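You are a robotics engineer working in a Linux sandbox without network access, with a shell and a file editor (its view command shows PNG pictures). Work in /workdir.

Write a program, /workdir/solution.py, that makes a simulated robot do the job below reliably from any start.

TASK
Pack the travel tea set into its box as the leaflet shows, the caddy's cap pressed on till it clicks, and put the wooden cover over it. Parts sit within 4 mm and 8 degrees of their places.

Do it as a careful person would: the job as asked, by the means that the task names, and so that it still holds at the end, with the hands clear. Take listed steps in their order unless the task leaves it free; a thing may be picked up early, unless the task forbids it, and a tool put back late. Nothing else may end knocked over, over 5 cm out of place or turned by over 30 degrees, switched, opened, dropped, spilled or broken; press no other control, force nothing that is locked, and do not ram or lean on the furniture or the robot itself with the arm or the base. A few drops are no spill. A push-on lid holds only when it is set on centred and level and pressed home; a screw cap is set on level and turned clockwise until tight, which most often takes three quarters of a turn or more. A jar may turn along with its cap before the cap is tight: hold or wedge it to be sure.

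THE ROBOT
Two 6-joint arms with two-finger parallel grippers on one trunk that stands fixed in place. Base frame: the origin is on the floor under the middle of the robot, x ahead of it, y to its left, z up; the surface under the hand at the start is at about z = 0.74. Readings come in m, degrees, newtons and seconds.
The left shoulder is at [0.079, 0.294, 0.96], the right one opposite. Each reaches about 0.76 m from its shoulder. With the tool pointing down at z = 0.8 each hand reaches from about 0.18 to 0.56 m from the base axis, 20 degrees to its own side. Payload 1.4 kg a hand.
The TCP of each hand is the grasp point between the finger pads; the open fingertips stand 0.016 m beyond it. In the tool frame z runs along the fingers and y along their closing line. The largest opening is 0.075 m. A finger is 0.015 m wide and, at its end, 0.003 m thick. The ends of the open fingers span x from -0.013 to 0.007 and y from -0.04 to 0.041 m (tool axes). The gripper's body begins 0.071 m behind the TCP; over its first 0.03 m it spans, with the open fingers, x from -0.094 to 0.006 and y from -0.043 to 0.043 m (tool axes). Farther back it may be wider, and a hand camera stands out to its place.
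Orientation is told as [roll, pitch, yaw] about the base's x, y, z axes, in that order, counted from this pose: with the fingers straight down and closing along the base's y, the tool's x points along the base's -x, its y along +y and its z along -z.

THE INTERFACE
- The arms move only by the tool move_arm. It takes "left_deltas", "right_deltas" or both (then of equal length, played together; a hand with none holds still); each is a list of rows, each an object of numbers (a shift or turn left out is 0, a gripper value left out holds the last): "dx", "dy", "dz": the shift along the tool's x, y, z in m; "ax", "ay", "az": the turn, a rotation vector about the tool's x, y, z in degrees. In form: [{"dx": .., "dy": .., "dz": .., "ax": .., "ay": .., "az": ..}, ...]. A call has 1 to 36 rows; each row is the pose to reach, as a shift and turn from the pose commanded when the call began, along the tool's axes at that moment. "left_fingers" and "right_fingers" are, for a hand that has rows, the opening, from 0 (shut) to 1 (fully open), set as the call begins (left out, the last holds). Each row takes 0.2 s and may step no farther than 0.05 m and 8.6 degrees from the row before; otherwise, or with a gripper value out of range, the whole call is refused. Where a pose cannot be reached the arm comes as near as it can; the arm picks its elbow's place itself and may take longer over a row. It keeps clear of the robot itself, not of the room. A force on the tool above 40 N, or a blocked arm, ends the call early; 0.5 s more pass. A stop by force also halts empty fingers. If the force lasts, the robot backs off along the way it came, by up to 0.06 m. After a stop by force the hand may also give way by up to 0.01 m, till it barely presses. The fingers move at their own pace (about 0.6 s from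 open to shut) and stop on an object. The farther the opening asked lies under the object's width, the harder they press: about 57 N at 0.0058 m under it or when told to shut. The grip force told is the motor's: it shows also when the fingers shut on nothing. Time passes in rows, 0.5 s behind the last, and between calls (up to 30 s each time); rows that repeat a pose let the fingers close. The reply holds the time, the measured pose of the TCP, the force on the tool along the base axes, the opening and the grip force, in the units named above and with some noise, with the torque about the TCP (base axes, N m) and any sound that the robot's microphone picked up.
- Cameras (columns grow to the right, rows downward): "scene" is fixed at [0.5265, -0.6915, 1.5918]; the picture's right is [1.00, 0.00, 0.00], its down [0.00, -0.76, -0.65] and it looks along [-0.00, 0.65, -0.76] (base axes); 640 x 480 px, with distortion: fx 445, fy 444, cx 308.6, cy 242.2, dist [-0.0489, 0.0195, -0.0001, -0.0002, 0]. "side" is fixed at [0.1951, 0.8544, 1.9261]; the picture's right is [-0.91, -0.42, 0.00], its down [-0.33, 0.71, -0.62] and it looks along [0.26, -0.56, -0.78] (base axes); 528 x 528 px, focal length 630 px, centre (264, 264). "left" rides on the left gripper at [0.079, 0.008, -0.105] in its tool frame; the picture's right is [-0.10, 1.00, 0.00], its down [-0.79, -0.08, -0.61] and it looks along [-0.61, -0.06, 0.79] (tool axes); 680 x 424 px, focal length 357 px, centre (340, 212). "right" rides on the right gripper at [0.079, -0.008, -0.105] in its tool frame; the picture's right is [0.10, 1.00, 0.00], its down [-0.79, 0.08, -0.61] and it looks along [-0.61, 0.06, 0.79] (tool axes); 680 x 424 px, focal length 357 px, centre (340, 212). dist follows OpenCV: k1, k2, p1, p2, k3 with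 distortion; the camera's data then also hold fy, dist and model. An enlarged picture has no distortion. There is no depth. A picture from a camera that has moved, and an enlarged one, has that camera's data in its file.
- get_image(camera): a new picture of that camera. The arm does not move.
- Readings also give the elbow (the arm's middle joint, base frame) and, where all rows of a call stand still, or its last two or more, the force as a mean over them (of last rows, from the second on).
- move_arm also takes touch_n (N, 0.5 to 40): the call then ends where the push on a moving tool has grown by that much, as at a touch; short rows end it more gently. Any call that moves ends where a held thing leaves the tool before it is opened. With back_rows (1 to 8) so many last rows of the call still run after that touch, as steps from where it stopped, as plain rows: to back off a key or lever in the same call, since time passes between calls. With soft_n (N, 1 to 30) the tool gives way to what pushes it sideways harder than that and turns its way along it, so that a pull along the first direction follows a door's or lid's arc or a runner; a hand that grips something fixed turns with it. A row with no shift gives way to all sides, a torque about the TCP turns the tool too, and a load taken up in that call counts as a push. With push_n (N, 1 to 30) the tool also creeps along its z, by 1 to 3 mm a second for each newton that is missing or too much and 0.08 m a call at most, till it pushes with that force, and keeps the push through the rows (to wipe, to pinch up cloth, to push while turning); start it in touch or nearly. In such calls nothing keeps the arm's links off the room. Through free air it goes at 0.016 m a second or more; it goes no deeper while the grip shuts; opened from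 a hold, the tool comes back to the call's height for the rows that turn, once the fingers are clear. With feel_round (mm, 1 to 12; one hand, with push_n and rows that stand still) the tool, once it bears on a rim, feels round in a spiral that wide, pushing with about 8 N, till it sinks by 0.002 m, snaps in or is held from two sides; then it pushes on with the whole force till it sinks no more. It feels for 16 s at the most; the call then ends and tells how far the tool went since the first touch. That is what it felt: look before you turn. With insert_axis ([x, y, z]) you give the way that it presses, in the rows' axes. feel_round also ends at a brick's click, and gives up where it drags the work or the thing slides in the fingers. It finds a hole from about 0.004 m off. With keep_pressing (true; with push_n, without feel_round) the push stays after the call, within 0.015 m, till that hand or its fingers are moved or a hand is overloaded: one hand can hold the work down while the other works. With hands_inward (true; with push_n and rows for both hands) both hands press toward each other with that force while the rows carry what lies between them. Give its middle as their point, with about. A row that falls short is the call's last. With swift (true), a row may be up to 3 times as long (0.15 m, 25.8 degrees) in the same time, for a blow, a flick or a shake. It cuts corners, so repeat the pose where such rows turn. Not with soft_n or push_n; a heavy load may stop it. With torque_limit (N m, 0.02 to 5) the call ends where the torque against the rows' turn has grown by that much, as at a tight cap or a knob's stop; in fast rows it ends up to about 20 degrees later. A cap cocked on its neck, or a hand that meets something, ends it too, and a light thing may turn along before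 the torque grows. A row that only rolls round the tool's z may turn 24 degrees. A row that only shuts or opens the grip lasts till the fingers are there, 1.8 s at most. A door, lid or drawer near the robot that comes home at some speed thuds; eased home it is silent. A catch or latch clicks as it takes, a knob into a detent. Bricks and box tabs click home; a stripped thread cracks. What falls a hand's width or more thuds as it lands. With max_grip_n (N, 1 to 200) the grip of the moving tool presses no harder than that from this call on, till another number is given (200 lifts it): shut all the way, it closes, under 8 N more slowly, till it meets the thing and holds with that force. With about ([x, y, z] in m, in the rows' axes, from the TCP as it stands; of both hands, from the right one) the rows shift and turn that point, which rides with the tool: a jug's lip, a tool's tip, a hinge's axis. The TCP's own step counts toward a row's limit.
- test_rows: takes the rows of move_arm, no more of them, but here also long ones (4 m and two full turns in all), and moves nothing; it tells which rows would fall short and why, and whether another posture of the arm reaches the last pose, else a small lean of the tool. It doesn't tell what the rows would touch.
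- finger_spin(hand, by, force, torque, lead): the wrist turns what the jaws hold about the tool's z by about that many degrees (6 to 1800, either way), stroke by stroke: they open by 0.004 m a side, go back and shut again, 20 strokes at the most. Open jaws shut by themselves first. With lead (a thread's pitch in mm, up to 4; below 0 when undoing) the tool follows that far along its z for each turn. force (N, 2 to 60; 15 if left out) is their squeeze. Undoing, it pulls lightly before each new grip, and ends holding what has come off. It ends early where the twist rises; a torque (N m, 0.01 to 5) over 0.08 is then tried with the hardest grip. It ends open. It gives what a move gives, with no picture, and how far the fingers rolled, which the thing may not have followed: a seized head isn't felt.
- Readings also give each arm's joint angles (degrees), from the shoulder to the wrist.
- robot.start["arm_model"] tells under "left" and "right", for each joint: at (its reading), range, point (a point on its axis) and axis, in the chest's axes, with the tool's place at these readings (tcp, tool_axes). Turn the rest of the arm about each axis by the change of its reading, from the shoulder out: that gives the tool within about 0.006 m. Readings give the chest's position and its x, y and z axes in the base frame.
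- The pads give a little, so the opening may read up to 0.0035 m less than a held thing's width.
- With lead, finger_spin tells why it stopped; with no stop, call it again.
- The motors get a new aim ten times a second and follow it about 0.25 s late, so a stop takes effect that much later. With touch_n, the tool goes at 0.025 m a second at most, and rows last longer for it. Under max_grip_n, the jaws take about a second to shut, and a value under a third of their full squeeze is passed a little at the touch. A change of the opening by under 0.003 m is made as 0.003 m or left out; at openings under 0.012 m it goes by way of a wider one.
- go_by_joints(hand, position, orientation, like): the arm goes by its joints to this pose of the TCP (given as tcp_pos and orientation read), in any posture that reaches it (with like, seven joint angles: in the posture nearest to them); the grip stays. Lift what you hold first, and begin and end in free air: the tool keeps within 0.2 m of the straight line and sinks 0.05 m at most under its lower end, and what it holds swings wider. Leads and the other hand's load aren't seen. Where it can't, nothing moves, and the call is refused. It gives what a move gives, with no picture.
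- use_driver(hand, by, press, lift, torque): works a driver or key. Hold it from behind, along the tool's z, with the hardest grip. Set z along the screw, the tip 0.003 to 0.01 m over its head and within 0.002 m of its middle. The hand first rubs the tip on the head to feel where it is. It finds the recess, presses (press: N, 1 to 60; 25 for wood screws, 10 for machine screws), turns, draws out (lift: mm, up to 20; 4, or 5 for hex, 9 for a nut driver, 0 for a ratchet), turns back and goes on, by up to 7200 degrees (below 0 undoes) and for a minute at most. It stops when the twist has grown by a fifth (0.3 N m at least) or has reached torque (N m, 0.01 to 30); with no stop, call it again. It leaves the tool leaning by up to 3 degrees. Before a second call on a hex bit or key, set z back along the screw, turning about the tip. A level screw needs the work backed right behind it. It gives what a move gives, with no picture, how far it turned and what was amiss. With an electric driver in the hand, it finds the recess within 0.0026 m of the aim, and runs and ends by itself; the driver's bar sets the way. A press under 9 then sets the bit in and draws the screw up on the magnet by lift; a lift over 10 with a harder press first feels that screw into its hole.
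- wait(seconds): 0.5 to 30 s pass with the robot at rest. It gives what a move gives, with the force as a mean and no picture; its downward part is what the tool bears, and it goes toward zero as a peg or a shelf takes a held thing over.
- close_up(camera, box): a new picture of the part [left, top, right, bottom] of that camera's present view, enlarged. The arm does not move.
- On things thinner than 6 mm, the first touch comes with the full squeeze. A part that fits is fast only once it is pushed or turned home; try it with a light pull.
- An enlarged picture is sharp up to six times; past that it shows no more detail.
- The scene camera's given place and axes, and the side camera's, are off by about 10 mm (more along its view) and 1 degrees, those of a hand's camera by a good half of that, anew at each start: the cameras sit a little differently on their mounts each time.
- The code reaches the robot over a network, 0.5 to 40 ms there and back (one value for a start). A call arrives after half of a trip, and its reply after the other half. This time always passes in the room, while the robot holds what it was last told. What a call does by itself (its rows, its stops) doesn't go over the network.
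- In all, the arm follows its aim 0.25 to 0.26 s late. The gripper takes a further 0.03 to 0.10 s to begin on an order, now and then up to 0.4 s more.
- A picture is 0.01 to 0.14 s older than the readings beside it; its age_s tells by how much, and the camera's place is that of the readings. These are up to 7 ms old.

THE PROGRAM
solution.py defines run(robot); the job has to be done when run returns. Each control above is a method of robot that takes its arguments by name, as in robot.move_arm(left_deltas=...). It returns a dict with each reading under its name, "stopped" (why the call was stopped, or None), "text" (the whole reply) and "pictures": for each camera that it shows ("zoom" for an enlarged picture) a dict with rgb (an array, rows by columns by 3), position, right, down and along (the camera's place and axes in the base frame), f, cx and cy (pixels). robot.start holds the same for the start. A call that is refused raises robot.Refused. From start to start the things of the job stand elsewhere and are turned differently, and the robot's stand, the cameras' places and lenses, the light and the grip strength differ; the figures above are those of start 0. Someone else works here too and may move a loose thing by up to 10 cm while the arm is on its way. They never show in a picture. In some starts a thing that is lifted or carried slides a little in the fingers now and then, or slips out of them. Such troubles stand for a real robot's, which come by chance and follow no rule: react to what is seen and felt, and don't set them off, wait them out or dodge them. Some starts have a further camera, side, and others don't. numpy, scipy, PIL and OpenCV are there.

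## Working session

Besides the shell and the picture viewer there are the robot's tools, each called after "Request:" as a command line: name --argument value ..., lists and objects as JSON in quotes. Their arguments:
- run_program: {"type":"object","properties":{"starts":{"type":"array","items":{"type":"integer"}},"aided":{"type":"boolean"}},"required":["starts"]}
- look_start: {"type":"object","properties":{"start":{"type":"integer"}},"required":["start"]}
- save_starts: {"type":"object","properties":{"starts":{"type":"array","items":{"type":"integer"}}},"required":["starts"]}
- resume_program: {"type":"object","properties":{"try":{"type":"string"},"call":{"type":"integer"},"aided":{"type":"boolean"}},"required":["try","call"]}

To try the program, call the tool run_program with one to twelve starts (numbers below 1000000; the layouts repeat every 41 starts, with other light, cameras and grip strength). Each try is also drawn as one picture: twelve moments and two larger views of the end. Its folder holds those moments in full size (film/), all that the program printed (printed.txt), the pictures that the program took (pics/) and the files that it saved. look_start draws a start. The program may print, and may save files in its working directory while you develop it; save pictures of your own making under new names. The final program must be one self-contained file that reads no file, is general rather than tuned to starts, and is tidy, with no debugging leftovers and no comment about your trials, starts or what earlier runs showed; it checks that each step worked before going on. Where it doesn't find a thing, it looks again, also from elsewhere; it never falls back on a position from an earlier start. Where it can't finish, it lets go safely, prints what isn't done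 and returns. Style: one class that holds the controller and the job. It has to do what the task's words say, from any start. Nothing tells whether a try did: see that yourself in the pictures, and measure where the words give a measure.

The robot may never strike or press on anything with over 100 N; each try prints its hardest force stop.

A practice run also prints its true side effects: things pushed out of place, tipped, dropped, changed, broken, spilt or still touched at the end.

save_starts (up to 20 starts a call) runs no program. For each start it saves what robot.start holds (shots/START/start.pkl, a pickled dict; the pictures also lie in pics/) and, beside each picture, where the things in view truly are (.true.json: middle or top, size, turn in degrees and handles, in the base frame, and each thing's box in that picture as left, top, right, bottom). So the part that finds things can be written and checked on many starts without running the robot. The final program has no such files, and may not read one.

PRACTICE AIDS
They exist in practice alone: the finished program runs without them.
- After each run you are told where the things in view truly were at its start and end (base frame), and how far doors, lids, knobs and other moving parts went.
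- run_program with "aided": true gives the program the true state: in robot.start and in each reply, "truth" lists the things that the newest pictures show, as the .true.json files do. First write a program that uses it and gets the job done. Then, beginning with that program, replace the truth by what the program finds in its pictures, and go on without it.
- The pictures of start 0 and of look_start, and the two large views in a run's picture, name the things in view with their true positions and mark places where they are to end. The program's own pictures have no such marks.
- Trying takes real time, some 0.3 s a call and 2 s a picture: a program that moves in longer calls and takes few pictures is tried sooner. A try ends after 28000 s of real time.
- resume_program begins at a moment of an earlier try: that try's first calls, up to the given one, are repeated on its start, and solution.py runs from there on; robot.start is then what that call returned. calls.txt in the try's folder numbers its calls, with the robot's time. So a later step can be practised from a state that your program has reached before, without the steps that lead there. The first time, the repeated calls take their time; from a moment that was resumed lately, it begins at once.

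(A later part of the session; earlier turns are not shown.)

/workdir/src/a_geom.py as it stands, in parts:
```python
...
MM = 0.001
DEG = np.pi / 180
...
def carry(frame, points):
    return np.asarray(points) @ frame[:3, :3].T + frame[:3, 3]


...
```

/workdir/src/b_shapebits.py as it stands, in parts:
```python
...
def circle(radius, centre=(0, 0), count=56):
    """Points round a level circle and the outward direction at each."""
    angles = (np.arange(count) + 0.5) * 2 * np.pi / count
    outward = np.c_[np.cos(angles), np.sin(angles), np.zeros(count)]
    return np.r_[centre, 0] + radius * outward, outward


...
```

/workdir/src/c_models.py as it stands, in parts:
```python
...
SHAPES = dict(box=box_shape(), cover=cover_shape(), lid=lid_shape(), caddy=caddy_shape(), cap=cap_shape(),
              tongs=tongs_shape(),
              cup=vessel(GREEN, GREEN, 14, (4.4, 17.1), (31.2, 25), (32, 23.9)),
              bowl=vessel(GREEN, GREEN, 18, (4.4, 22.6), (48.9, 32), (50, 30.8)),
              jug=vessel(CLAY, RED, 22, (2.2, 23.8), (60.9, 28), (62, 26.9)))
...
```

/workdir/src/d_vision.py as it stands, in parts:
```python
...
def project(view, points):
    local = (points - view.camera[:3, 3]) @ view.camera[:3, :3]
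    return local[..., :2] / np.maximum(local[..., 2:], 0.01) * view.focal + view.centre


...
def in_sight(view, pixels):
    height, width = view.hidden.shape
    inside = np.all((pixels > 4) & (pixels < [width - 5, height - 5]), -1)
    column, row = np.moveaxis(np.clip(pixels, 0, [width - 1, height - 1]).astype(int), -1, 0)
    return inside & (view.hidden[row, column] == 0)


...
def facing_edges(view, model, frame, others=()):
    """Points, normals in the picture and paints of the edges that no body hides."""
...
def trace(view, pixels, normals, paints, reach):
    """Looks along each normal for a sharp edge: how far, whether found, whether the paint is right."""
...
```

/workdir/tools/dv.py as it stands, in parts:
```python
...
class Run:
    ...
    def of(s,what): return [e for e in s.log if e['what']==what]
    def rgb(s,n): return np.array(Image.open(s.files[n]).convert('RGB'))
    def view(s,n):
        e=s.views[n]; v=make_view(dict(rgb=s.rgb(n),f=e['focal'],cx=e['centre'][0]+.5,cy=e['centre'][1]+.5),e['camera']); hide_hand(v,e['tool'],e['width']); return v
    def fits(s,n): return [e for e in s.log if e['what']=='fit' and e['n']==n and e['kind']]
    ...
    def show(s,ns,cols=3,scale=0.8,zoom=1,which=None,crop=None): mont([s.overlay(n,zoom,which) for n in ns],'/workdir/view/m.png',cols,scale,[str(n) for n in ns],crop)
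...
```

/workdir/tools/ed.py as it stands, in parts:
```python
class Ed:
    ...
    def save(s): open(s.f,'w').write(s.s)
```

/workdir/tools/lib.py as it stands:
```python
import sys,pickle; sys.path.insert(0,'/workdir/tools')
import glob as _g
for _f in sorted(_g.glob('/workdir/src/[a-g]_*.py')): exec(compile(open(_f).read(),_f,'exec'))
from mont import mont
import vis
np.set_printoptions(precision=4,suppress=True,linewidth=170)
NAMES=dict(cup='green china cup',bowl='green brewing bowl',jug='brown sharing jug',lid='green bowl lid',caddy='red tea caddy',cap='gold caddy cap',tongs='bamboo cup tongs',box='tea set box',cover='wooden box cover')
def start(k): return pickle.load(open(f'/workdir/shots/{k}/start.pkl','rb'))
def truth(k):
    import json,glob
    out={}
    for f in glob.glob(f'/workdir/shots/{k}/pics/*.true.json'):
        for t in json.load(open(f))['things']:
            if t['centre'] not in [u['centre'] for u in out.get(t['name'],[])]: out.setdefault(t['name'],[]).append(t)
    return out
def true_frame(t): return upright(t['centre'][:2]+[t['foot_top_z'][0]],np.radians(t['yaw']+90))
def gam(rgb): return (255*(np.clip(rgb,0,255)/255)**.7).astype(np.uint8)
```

Request:
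resume_program --try "019_start0" --call 299 --aided true

```text
start 0: the program ran to its end; ended at 1341 s after 309 calls; force stops 0; side effects: none; picture: runs/020_start0/film.png
truly, at the start (base frame, m): tea set box middle [0.509, -0.011, 0.756], turned -88.0 degrees; green brewing bowl middle [0.556, -0.405, 0.769], turned 0.0 degrees; green bowl lid middle [0.552, 0.3, 0.758], turned 7.0 degrees; brown sharing jug middle [0.537, 0.391, 0.775], turned -83.0 degrees; green china cup middle [0.559, 0.209, 0.76], turned 7.0 degrees; green china cup middle [0.448, 0.379, 0.76], turned 7.0 degrees; green china cup middle [0.457, 0.289, 0.76], turned 7.0 degrees; green china cup middle [0.469, 0.2, 0.76], turned 7.0 degrees; red tea caddy middle [0.55, -0.223, 0.774], turned 0.0 degrees; bamboo cup tongs middle [0.465, -0.315, 0.752], turned -86.0 degrees; wooden box cover middle [0.757, -0.048, 0.801], turned -93.0 degrees; gold caddy cap middle [0.552, -0.31, 0.752], turned 0.0 degrees; cream tea tray middle [0.516, 0.296, 0.747], turned -83.0 degrees; cream tea tray middle [0.52, -0.315, 0.747], turned -90.0 degrees; striped towel middle [0.534, -0.581, 0.755], its own corners [[0.664, -0.546, 0.741], [0.413, -0.479, 0.741], [0.416, -0.686, 0.741], [0.668, -0.673, 0.744]], 34% lying open
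truly, at the end (base frame, m): tea set box middle [0.509, -0.011, 0.756], turned -88.0 degrees; green brewing bowl middle [0.544, 0.07, 0.777], turned 52.0 degrees; green bowl lid middle [0.545, 0.069, 0.81], turned -15.0 degrees; brown sharing jug middle [0.547, -0.01, 0.783], turned -87.0 degrees; green china cup middle [0.463, 0.068, 0.778], turned -13.0 degrees; green china cup middle [0.464, 0.069, 0.798], turned -38.0 degrees; green china cup middle [0.464, 0.069, 0.788], turned -18.0 degrees; green china cup middle [0.463, 0.069, 0.768], turned 2.0 degrees; red tea caddy middle [0.554, -0.092, 0.782], turned 8.0 degrees; bamboo cup tongs middle [0.463, -0.048, 0.774], turned -88.0 degrees; wooden box cover middle [0.76, -0.046, 0.801], turned -93.0 degrees; gold caddy cap middle [0.554, -0.092, 0.811], turned 19.0 degrees; cream tea tray middle [0.516, 0.296, 0.747], turned -83.0 degrees; cream tea tray middle [0.52, -0.315, 0.747], turned -90.0 degrees; striped towel middle [0.534, -0.581, 0.755], its own corners [[0.664, -0.546, 0.741], [0.413, -0.479, 0.741], [0.416, -0.686, 0.741], [0.668, -0.673, 0.744]], 34% lying open; green t-shirt middle [0.573, 0.618, 0.746], its own corners (two of the hem, then the upper outer ends) [[0.731, 0.667, 0.749], [0.73, 0.574, 0.75], [0.628, 0.52, 0.75], [0.628, 0.717, 0.737]], the middle of its top edge [0.756, 0.621, 0.742], 27% lying open
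51, -0.012, 0.828], -88.0, 0), ([0.509, -0.011, 0.756], -88.0, 0)]
[576]   miss [ 7.1 -0.5 17.6  0.4 -1.2  1.2] box [-0.4 -0.7  0.   0.  -0.  -0. ] sag [ 0.  -0.1  0.1  1.3  0.1 -0.2] [([0.515, -0.013, 0.83], -87.0, 1), ([0.509, -0.011, 0.756], -88.0, 0)]
[578]   miss [-4.6  1.3 17.3 -0.1  1.2 -0.5] box [-0.5 -0.6 -0.   0.   0.   0. ] sag [-0.  -0.1  0.1  1.2  0.1 -0.3] [([0.509, -0.012, 0.827], -88.0, 0), ([0.509, -0.011, 0.756], -88.0, 0)]
[580]   miss [ 5.7 -1.4 16.5  0.1 -1.1  0.4] box [-0.1 -0.7  0.   0.  -0.  -0. ] sag [ 0.  -0.1  0.2  1.2  0.1 -0.2] [([0.514, -0.013, 0.829], -87.0, 1), ([0.509, -0.011, 0.756], -88.0, 0)]
[582]   miss [-4.8  1.5 16.3 -0.1  1.1 -0.7] box [-0.3 -0.6  0.   0.   0.  -0. ] sag [-0.  -0.1  0.1  1.2  0.  -0.3] [([0.507, -0.012, 0.826], -88.0, 0), ([0.509, -0.011, 0.756], -88.0, 0)]
[584]   miss [ 4.1 -0.5 15.9  0.1 -0.9  0.8] box [-0.2 -0.6  0.   0.   0.  -0. ] sag [-0.  -0.   0.2  1.1  0.  -0.3] [([0.513, -0.012, 0.828], -87.0, 1), ([0.509, -0.011, 0.756], -88.0, 0)]
[586]   miss [ 0.9  1.3 16.4  0.5 -0.2 -0.4] box [-0.4 -0.6  0.   0.   0.  -0. ] sag [-0.  -0.1  0.2  1.2  0.  -0.3] [([0.51, -0.011, 0.829], -88.0, 1), ([0.509, -0.011, 0.756], -88.0, 0)]
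[588]   miss [-4.7 -0.1 18.2 -0.1  0.9 -0.7] box [-0.4 -0.8  0.   0.  -0.  -0.1] sag [-0.  -0.   0.2  1.1  0.  -0.3] [([0.508, -0.014, 0.827], -88.0, 0), ([0.509, -0.011, 0.756], -88.0, 0)]
[590]   miss [ 5.5 -0.7 16.6  0.2 -1.2  0.3] box [-0.3 -0.8  0.   0.  -0.  -0.1] sag [-0.   0.   0.3  1.1 -0.  -0.3] [([0.513, -0.013, 0.829], -87.0, 1), ([0.509, -0.011, 0.756], -88.0, 0)]
[592]   miss [-4.9  0.7 15.8  0.   1.  -0.6] box [-0.3 -0.7 -0.   0.   0.  -0. ] sag [-0.1 -0.   0.2  1.1 -0.1 -0.3] [([0.507, -0.013, 0.826], -88.0, 0), ([0.509, -0.011, 0.756], -88.0, 0)]
[594]   miss [ 4.9 -0.2 16.8  0.3 -1.2  0.4] box [-0.3 -0.8  0.   0.   0.  -0.1] sag [-0.  -0.   0.2  1.4 -0.1 -0.3] [([0.513, -0.012, 0.829], -87.0, 1), ([0.509, -0.011, 0.756], -88.0, 0)]
[596]   miss [-4.9  2.3 18.5 -0.2  1.4 -0.8] box [-0.3 -0.8  0.   0.  -0.  -0.1] sag [-0.  -0.1  0.2  1.3 -0.  -0.4] [([0.509, -0.011, 0.827], -88.0, 0), ([0.509, -0.011, 0.756], -88.0, 0)]
[598]   miss [ 5.  -1.7 16.   0.  -1.1  0.7] box [-0.3 -0.8  0.   0.  -0.  -0.1] sag [-0.1 -0.   0.3  1.4 -0.1 -0.3] [([0.513, -0.013, 0.828], -87.0, 1), ([0.509, -0.011, 0.756], -88.0, 0)]
[599] placed calls 33
Stopped, as the cover doesn't go into its place. Not done: the cover and all that follows it.
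real 1466 cpu 220 sim 1341.5 calls 608
```

```bash
cd /workdir/tools; head -30 ../runs/020_start0/printed.txt | cut -c1-220; python - <<'E'
from dv import *
R=Run('020_start0')
for e in R.of('drive'):
    if 299<=e['n']<=345: print(e['n'],e['hand'],len(e['path']),'goal-before',((e['path'][-1]-e['before'])/DEG).round(1),'short',((e['path'][-1]-e['after'])/DEG).round(2),'lag',(e['lag']/DEG).round(1),'sag',(e['sag']/DEG).round(1),'miss',(e['miss']/MM).round(1))
E
```

```text
[299] step cover
[303] seated tongs True [-1.6  1.2  0.1 -0.5 -1.1 -1. ]
[303] seated cap None [ 1.6  0.1  2.4  0.6 -2.  23.7]
[305] seated cap False [ 1.9  0.9  2.6 -0.2  0.1 23.8]
[307] seated cap True [ 3.5  0.9  1.4 -0.2  0.3 23.6]
[307] seated jug True [-1.8  1.7  0.1 -0.2 -0.   0.2]
[307] seated lid True [  2.3  -0.6  -0.   -0.8   1.4 -71.8]
[307] seated cup None [  0.3   0.1  -0.1  -0.2   0.1 -24. ]
[309] seated cup False [  1.1   0.5   0.5   1.7  -7.3 -24.1]
[311] seated cup True [ -1.    0.2   1.1   2.7  -2.  -24. ]
[323] picked cover right tilt 73 w 11.6 calls 9 [-0.4 -2.1  1.2 -0.7 -0.3  0.5]
[325]   miss [ 3.3  3.6 91.4  0.2 -0.6  0.2] box [-0.  -0.2  0.  -0.   0.  -0. ] sag [ 0.  -0.1 -0.   1.7  0.1 -0.1] [([0.511, -0.008, 0.903], -87.0, 1), ([0.509, -0.011, 0.756], -88.0, 0)]
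[327]   miss [-4.8 -0.  18.9 -0.4  0.9 -0.7] box [-0.1 -0.5  0.   0.   0.  -0. ] sag [ 0.1 -0.1 -0.1  1.6  0.1 -0.1] [([0.509, -0.014, 0.827], -88.0, 0), ([0.509, -0.011, 0.756], -88.0, 0)]
[329]   miss [ 6.4 -1.1 17.4  0.3 -1.2  0.6] box [-0.  -0.6  0.   0.   0.  -0. ] sag [ 0.   0.1  0.1  1.4  0.  -0.1] [([0.514, -0.013, 0.829], -87.0, 1), ([0.509, -0.011, 0.756], -88.0, 0)]
[331]   miss [-4.9 -0.4 14.9 -0.4  1.  -0.7] box [-0.4 -0.6 -0.   0.   0.  -0. ] sag [ 0.   0.1 -0.   1.3 -0.  -0.2] [([0.507, -0.013, 0.825], -88.0, 0), ([0.509, -0.011, 0.756], -88.0, 0)]
[333]   miss [ 4.9 -0.  16.6  0.2 -1.1  0.7] box [-0.3 -0.8  0.   0.   0.  -0.1] sag [ 0.   0.1  0.1  1.3 -0.  -0.1] [([0.513, -0.012, 0.829], -87.0, 1), ([0.509, -0.011, 0.756], -88.0, 0)]
[335] placed calls 12
Trying again, as the cover can't be made out in the fingers.
[344] step cover
[348] seated tongs True [-0.8 -0.1 -1.7 -1.5 -0.9 -1.4]
[348] seated cap None [ 3.5  0.9  1.4 -0.2  0.3 23.6]
[350] seated cap True [ 3.1  0.2  1.6 -0.3 -0.2 23.9]
[350] seated jug True [-2.6  1.7 -0.  -0.1  1.6  0.4]
[350] seated lid None [  2.3  -0.6  -0.   -0.8   1.4 -71.8]
[352] seated lid True [  0.3  -0.7   1.1   0.8   0.8 -71.7]
[352] seated cup False [  2.6  -1.1  -2.2  -1.2  -5.4 -23.9]
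[354] seated cup False [ -2.5   0.5   3.    0.5  -1.9 -23.5]
[356] seated cup False [ -2.9  -1.    3.3   1.2  -0.7 -23.1]
[358] seated cup True [ -1.    0.3   1.1  -0.8   0.7 -23.1]
[370] picked cover right tilt 72 w 11.6 calls 9 [-0.4 -1.5  1.4 -0.7 -0.5  0.9]
300 right 28 goal-before [-62.2 -46.2  33.   12.   18.4  55.2] short [-0.06 -0.12  0.12 -0.21 -0.01  0.01] lag [-0.2  0.2 -0.3  0.1  0.2  0.2] sag [ 0.  -0.2 -0.   0.  -0.  -0. ] miss [-0.1  0.4 -0. ]
301 left 20 goal-before [ 67.5  37.8 -40.3   2.5   1.7   8.6] short [ 0.09  0.46 -0.45  0.39  0.16 -0.05] lag [ 0.3  0.8 -0.8  0.5 -0.2 -0.5] sag [-0.  -0.4  0.  -0.3 -0.   0. ] miss [0.2 0.1 1.3]
304 left 9 goal-before [  3.7  14.9 -26.6   0.    0.3  -0.2] short [ 0.08 -0.45  1.14 -0.51 -0.04 -0.05] lag [ 0.3  0.2  0.6 -0.3  0.2 -0.3] sag [ 0.  -0.2 -0.1 -0.1  0.  -0.1] miss [ 1.6 -0.3  1.5]
306 left 11 goal-before [ 7.3  3.2 -3.8  1.7 15.4 34.4] short [ 0.04  0.12 -0.49  0.11  0.06  0.03] lag [ 0.3  0.6 -0.2  0.1  0.4  0.2] sag [ 0.  -0.4  0.7 -0.4  0.  -0.1] miss [-0.6  0.9 -1.4]
308 left 12 goal-before [-15.7 -30.7  47.5  -6.  -15.6 -34.1] short [-0.01  0.22 -0.68  0.22  0.11  0.01] lag [-0.1 -0.8  0.2  0.2 -0.1 -0.3] sag [ 0.1 -0.3  0.5 -0.3  0.  -0.1] miss [-2.   0.7 -1.6]
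310 left 11 goal-before [ 3.5  3.3 -5.5  3.5  5.7 33.2] short [-0.03 -0.07  0.24 -0.13 -0.1   0.35] lag [ 0.2  0.3 -0.  -0.1  0.2  0.5] sag [ 0.1 -0.3  0.1 -0.3  0.1 -0.1] miss [0.5 0.1 0.5]
312 left 17 goal-before [-22.6 -29.9  31.8 -13.  -26.3 -78.2] short [-0.11  0.37 -0.37  0.01 -0.08 -0.13] lag [-0.2 -0.5  0.2  0.1 -0.4 -0.3] sag [ 0.1 -0.3  0.2 -0.3  0.   0.1] miss [-1.8 -0.1 -0.1]
315 right 27 goal-before [ 55.5  59.2 -31.  -88.8  15.9 105.4] short [ 0.15  0.02  0.11  0.2   0.4  -0.01] lag [ 0.3  0.8 -0.5 -0.4  0.6  0.2] sag [-0.  -0.2  0.  -0.  -0.  -0. ] miss [ 0.9 -0.3  1.8]
317 right 7 goal-before [ -0.4   6.9 -10.3   3.7   0.2  -0.2] short [ 0.01  0.    0.28 -0.58 -0.17 -0.24] lag [-0.1  0.8 -0.3 -0.   0.3 -0.1] sag [ 0.  -0.2  0.   0.   0.1 -0. ] miss [ 0.5 -0.5  0. ]
319 right 10 goal-before [ -0.9  10.3 -18.4   7.8  -1.1  -0.7] short [-0.07 -0.06 -0.08  0.12 -0.01 -0.05] lag [-0.2  0.8 -0.6  0.4 -0.2 -0.3] sag [ 0.  -0.2  0.1 -0.3  0.  -0. ] miss [-0.5  0.8 -0.9]
322 right 6 goal-before [-0.  -2.6  0.6  2.   0.  -0. ] short [-0.    0.43 -0.23  1.18  0.02 -0.01] lag [-0.  -3.  -0.6 -2.8  0.   0.7] sag [ 0.  -0.2  0.1 -0.2  0.  -0. ] miss [1.4 0.6 8.4]
324 right 23 goal-before [ 16.3 -51.1  76.  -21.3  11.    4.6] short [-0.03 -0.14 -0.25  1.36  0.12 -0.2 ] lag [ 0.2 -0.6 -0.6 -3.8  0.7  0.9] sag [ 0.  -0.1  0.   0.7  0.  -0. ] miss [0.3 1.  2.5]
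326 right 20 goal-before [ -0.2  12.9   3.5 -16.4  -0.2  -0.1] short [ 0.16  0.01 -0.06 -0.34 -0.14 -0.06] lag [-0.  -0.5 -0.5 -4.4  0.4  0.8] sag [ 0.  -0.1 -0.   1.7  0.1 -0.1] miss [ 0.5 -2.1 -1.6]
328 right 14 goal-before [-0.6  1.5 -0.2 -2.4 -1.2 -0.7] short [-0.03  0.54  0.41 -0.55 -0.08 -0.09] lag [-0.2  0.1 -1.1 -4.8 -0.1  0.3] sag [ 0.1 -0.1 -0.1  1.6  0.1 -0.1] miss [1.7 1.4 5.3]
330 right 14 goal-before [ 0.8 -0.9  0.2  2.2  1.2  0.9] short [-0.11 -0.01 -0.32 -0.28 -0.24 -0.12] lag [ 0.1 -0.2 -0.6 -4.7  0.3  0.9] sag [ 0.   0.1  0.1  1.4  0.  -0.1] miss [-1.8 -1.1 -3.1]
332 right 15 goal-before [-0.5  0.7 -0.1 -1.9 -1.1 -0.7] short [-0.    0.03  0.35  0.04  0.05  0.15] lag [-0.2 -0.2 -1.2 -4.5 -0.1  0.5] sag [ 0.   0.1 -0.   1.3 -0.  -0.2] miss [1.4 1.3 2.5]
334 right 15 goal-before [ 0.6 -0.9  0.1  2.3  1.1  0.9] short [-0.03 -0.1   0.05 -0.13 -0.12 -0.22] lag [ 0.2 -0.3 -0.9 -4.6  0.4  0.8] sag [ 0.   0.1  0.1  1.3 -0.  -0.1] miss [ 0.  -0.1 -0.9]
336 right 7 goal-before [-0.  -5.8 -0.3  6.1 -0.  -0. ] short [-0.    0.22  0.49 -1.42 -0.   -0.01] lag [ 0.1 -2.  -1.  -3.8  0.3  0.6] sag [-0.   0.1  0.1  1.3 -0.  -0.2] miss [ 0.5  0.4 -0.4]
337 left 21 goal-before [-43.7   1.8  -2.3  10.4  19.   36.6] short [-0.11  0.09 -0.04 -0.05 -0.02  0.12] lag [-0.3  0.4 -0.3 -0.   0.3  0.4] sag [ 0.  -0.2  0.1 -0.3 -0.   0. ] miss [-0.1 -0.5  0.2]
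338 right 26 goal-before [-16.3  45.9 -78.7  30.5 -10.8  -4.4] short [ 0.05 -0.21  0.13  1.54  0.29  0.2 ] lag [-0.1 -0.6 -1.5 -4.2 -0.   0.5] sag [-0.   0.2  0.3  0.1 -0.  -0.2] miss [1.7 0.9 4.6]
339 right 6 goal-before [-0.   1.8 -0.6 -1.2  0.  -0. ] short [-0.   -0.08  0.48  0.42  0.    0.01] lag [-0.  -0.5 -1.2 -4.2  0.   0.7] sag [ 0.   0.1  0.3  1.4  0.  -0.1] miss [1.5 0.6 4.7]
342 right 7 goal-before [  0.8 -11.1  20.6  -9.5   0.8   0.3] short [ 0.02 -0.24 -0.25 -1.61 -0.08  0.13] lag [ 0.2 -1.2  0.7 -0.9  0.2  0.3] sag [ 0.   0.1  0.3  1.4  0.  -0.1] miss [ -3.   -1.8 -11.6]
343 right 33 goal-before [ 13.  -41.3  11.5  87.5 -14.  -97.1] short [-0.03 -0.41  0.1  -0.14 -0.19  0.02] lag [ 0.2 -1.   0.7 -0.4  0.2 -0.3] sag [ 0.   0.   0.2  0.   0.  -0.1] miss [-0.  -0.4 -2.3]
345 right 19 goal-before [-67.8 -26.5  30.3  -2.1  -1.8  -8.6] short [-0.17  0.08 -0.35 -0.3   0.02  0.13] lag [-0.3  0.5 -0.4  0.  -0.3 -0.2] sag [ 0.  -0.1  0.3  0.  -0.  -0.1] miss [-2.   2.2 -1.1]
```

```bash
cd /workdir/tools; python - <<'E'
from dv import *
R=Run('020_start0')
C={e['n']:e for e in R.of('call')}
for n in list(range(322,338)):
    o=C[n]['out']; t=[t for t in o.get('truth',[]) if 'cover' in t['name']]
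    print(n,C[n]['name'],o.get('t'),o.get('right_joint angles'),o.get('right_tcp_pos'),o.get('right_orientation'),t and (t[0]['centre'],t[0]['yaw'],t[0]['tilt'],t[0]['foot_top_z'],t[0].get('handles')))
R.show([325,327,333,335],2,1)
E
```

```text
322 move_arm 558.4 [19.9, 74.5, 0.0, 46.9, -13.1, 103.6, 98.5] [0.7643, -0.0413, 0.8835] [72.2, 3.9, -85.6] ([0.761, -0.048, 0.83], -92.0, 2, [0.767, 0.894], [[0.76, -0.048, 0.883]])
323 get_image None None None None ([0.761, -0.048, 0.83], -92.0, 2, [0.767, 0.894], [[0.76, -0.048, 0.883]])
324 move_arm 564.1 [36.5, 23.8, 0.0, 122.6, -35.4, 114.5, 103.4] [0.5141, -0.0012, 0.9538] [71.0, 4.2, -80.9] ([0.511, -0.008, 0.903], -87.0, 1, [0.841, 0.966], [[0.511, -0.009, 0.956]])
325 close_up None None None None ([0.511, -0.008, 0.903], -87.0, 1, [0.841, 0.966], [[0.511, -0.009, 0.956]])
326 move_arm 571.5 [35.9, 36.7, 0.0, 126.1, -51.5, 114.4, 103.4] [0.5127, -0.0088, 0.8768] [70.7, 4.0, -81.4] ([0.509, -0.014, 0.827], -88.0, 0, [0.765, 0.889], [[0.509, -0.014, 0.88]])
327 close_up None None None None ([0.509, -0.014, 0.827], -88.0, 0, [0.765, 0.889], [[0.509, -0.014, 0.88]])
328 move_arm 577.7 [35.3, 37.6, 0.0, 125.5, -53.4, 113.3, 102.6] [0.5177, -0.0077, 0.8793] [71.9, 4.3, -80.7] ([0.514, -0.013, 0.829], -87.0, 1, [0.766, 0.893], [[0.513, -0.014, 0.882]])
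329 close_up None None None None ([0.514, -0.013, 0.829], -87.0, 1, [0.766, 0.893], [[0.513, -0.014, 0.882]])
330 move_arm 584.1 [36.5, 36.7, 0.0, 126.0, -50.9, 114.8, 103.8] [0.5106, -0.0055, 0.875] [70.3, 4.1, -81.4] ([0.507, -0.013, 0.825], -88.0, 0, [0.764, 0.886], [[0.508, -0.013, 0.878]])
331 close_up None None None None ([0.507, -0.013, 0.825], -88.0, 0, [0.764, 0.886], [[0.508, -0.013, 0.878]])
332 move_arm 591.2 [35.7, 37.4, 0.0, 125.5, -52.9, 113.6, 102.7] [0.5161, -0.0062, 0.8787] [71.6, 4.2, -80.7] ([0.513, -0.012, 0.829], -87.0, 1, [0.766, 0.892], [[0.512, -0.012, 0.881]])
333 close_up None None None None ([0.513, -0.012, 0.829], -87.0, 1, [0.766, 0.892], [[0.512, -0.012, 0.881]])
334 move_arm 597.9 [36.5, 36.6, 0.0, 125.5, -50.5, 114.9, 104.1] [0.5121, -0.0041, 0.8777] [70.4, 4.3, -81.5] ([0.509, -0.012, 0.828], -88.0, 0, [0.766, 0.889], [[0.509, -0.012, 0.88]])
335 close_up None None None None ([0.509, -0.012, 0.828], -88.0, 0, [0.766, 0.889], [[0.509, -0.012, 0.88]])
336 move_arm 602.6 [36.5, 30.6, 0.0, 124.7, -43.0, 114.8, 104.1] [0.5127, -0.0042, 0.9074] [69.7, 4.0, -81.6] ([0.508, -0.012, 0.856], -88.0, 1, [0.794, 0.919], [[0.509, -0.012, 0.909]])
337 move_arm 607.6 [36.5, 30.6, 0.0, 124.7, -43.0, 114.8, 104.1] [0.5128, -0.0041, 0.9079] [69.8, 4.1, -81.6] ([0.509, -0.011, 0.857], -88.0, 1, [0.795, 0.919], [[0.509, -0.011, 0.91]])
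```

View /workdir/view/m.png

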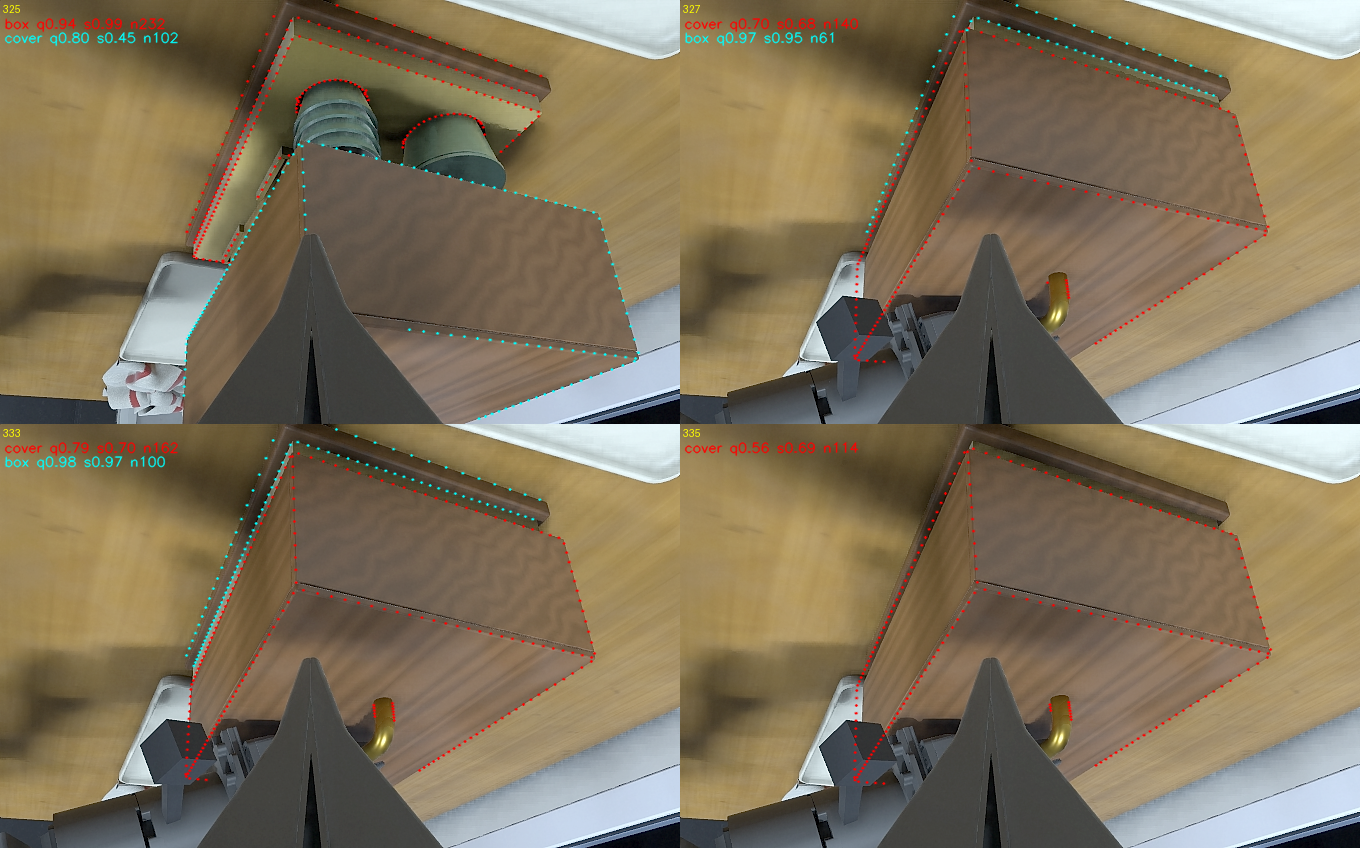

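```bash
cd /workdir/tools; cat > miss2.py <<'E'
from dv import *
def marks(R,n,items,scale=3,reach=4):
    v=R.view(n); im=cv2.resize(gam(R.rgb(n)),None,fx=scale,fy=scale,interpolation=cv2.INTER_CUBIC)
    for model,f,others in items:
        P,N,C=facing_edges(v,model,f,others); px=project(v,carry(f,P)); ok=in_sight(v,px); px,N,C=px[ok],N[ok],C[ok]
        off,found,painted=trace(v,px,N,C,reach)
        for p,nn,o,fo,pa in zip(px,N,off,found,painted):
            q=((p+.5)*scale-.5).round().astype(int); cv2.circle(im,tuple(q),1,(255,0,0) if not fo else (255,0,255) if not pa else (0,255,0) if abs(o)<1.2 else (0,0,255),-1)
            if fo and abs(o)>=1.2: cv2.circle(im,tuple(((p+o*nn+.5)*scale-.5).round().astype(int)),1,(255,255,0),-1)
    return im
def bestfit(R,n,kind): 
    e=max([e for e in R.fits(n) if e['kind']==kind],key=lambda e:e['match']['quality']*e['match']['count'])
    return e['match']['frame'],[(SHAPES[a],b) for a,b in e['others'] if a]
if __name__=='__main__':
    R=Run(sys.argv[1]); n=int(sys.argv[2])
    Image.fromarray(marks(R,n,[(SHAPES[k],*bestfit(R,n,k)) for k in sys.argv[3:]],2.7)).save('/workdir/view/m.png')
E
python miss2.py 020 333 cover
```

```text
(no output)
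```

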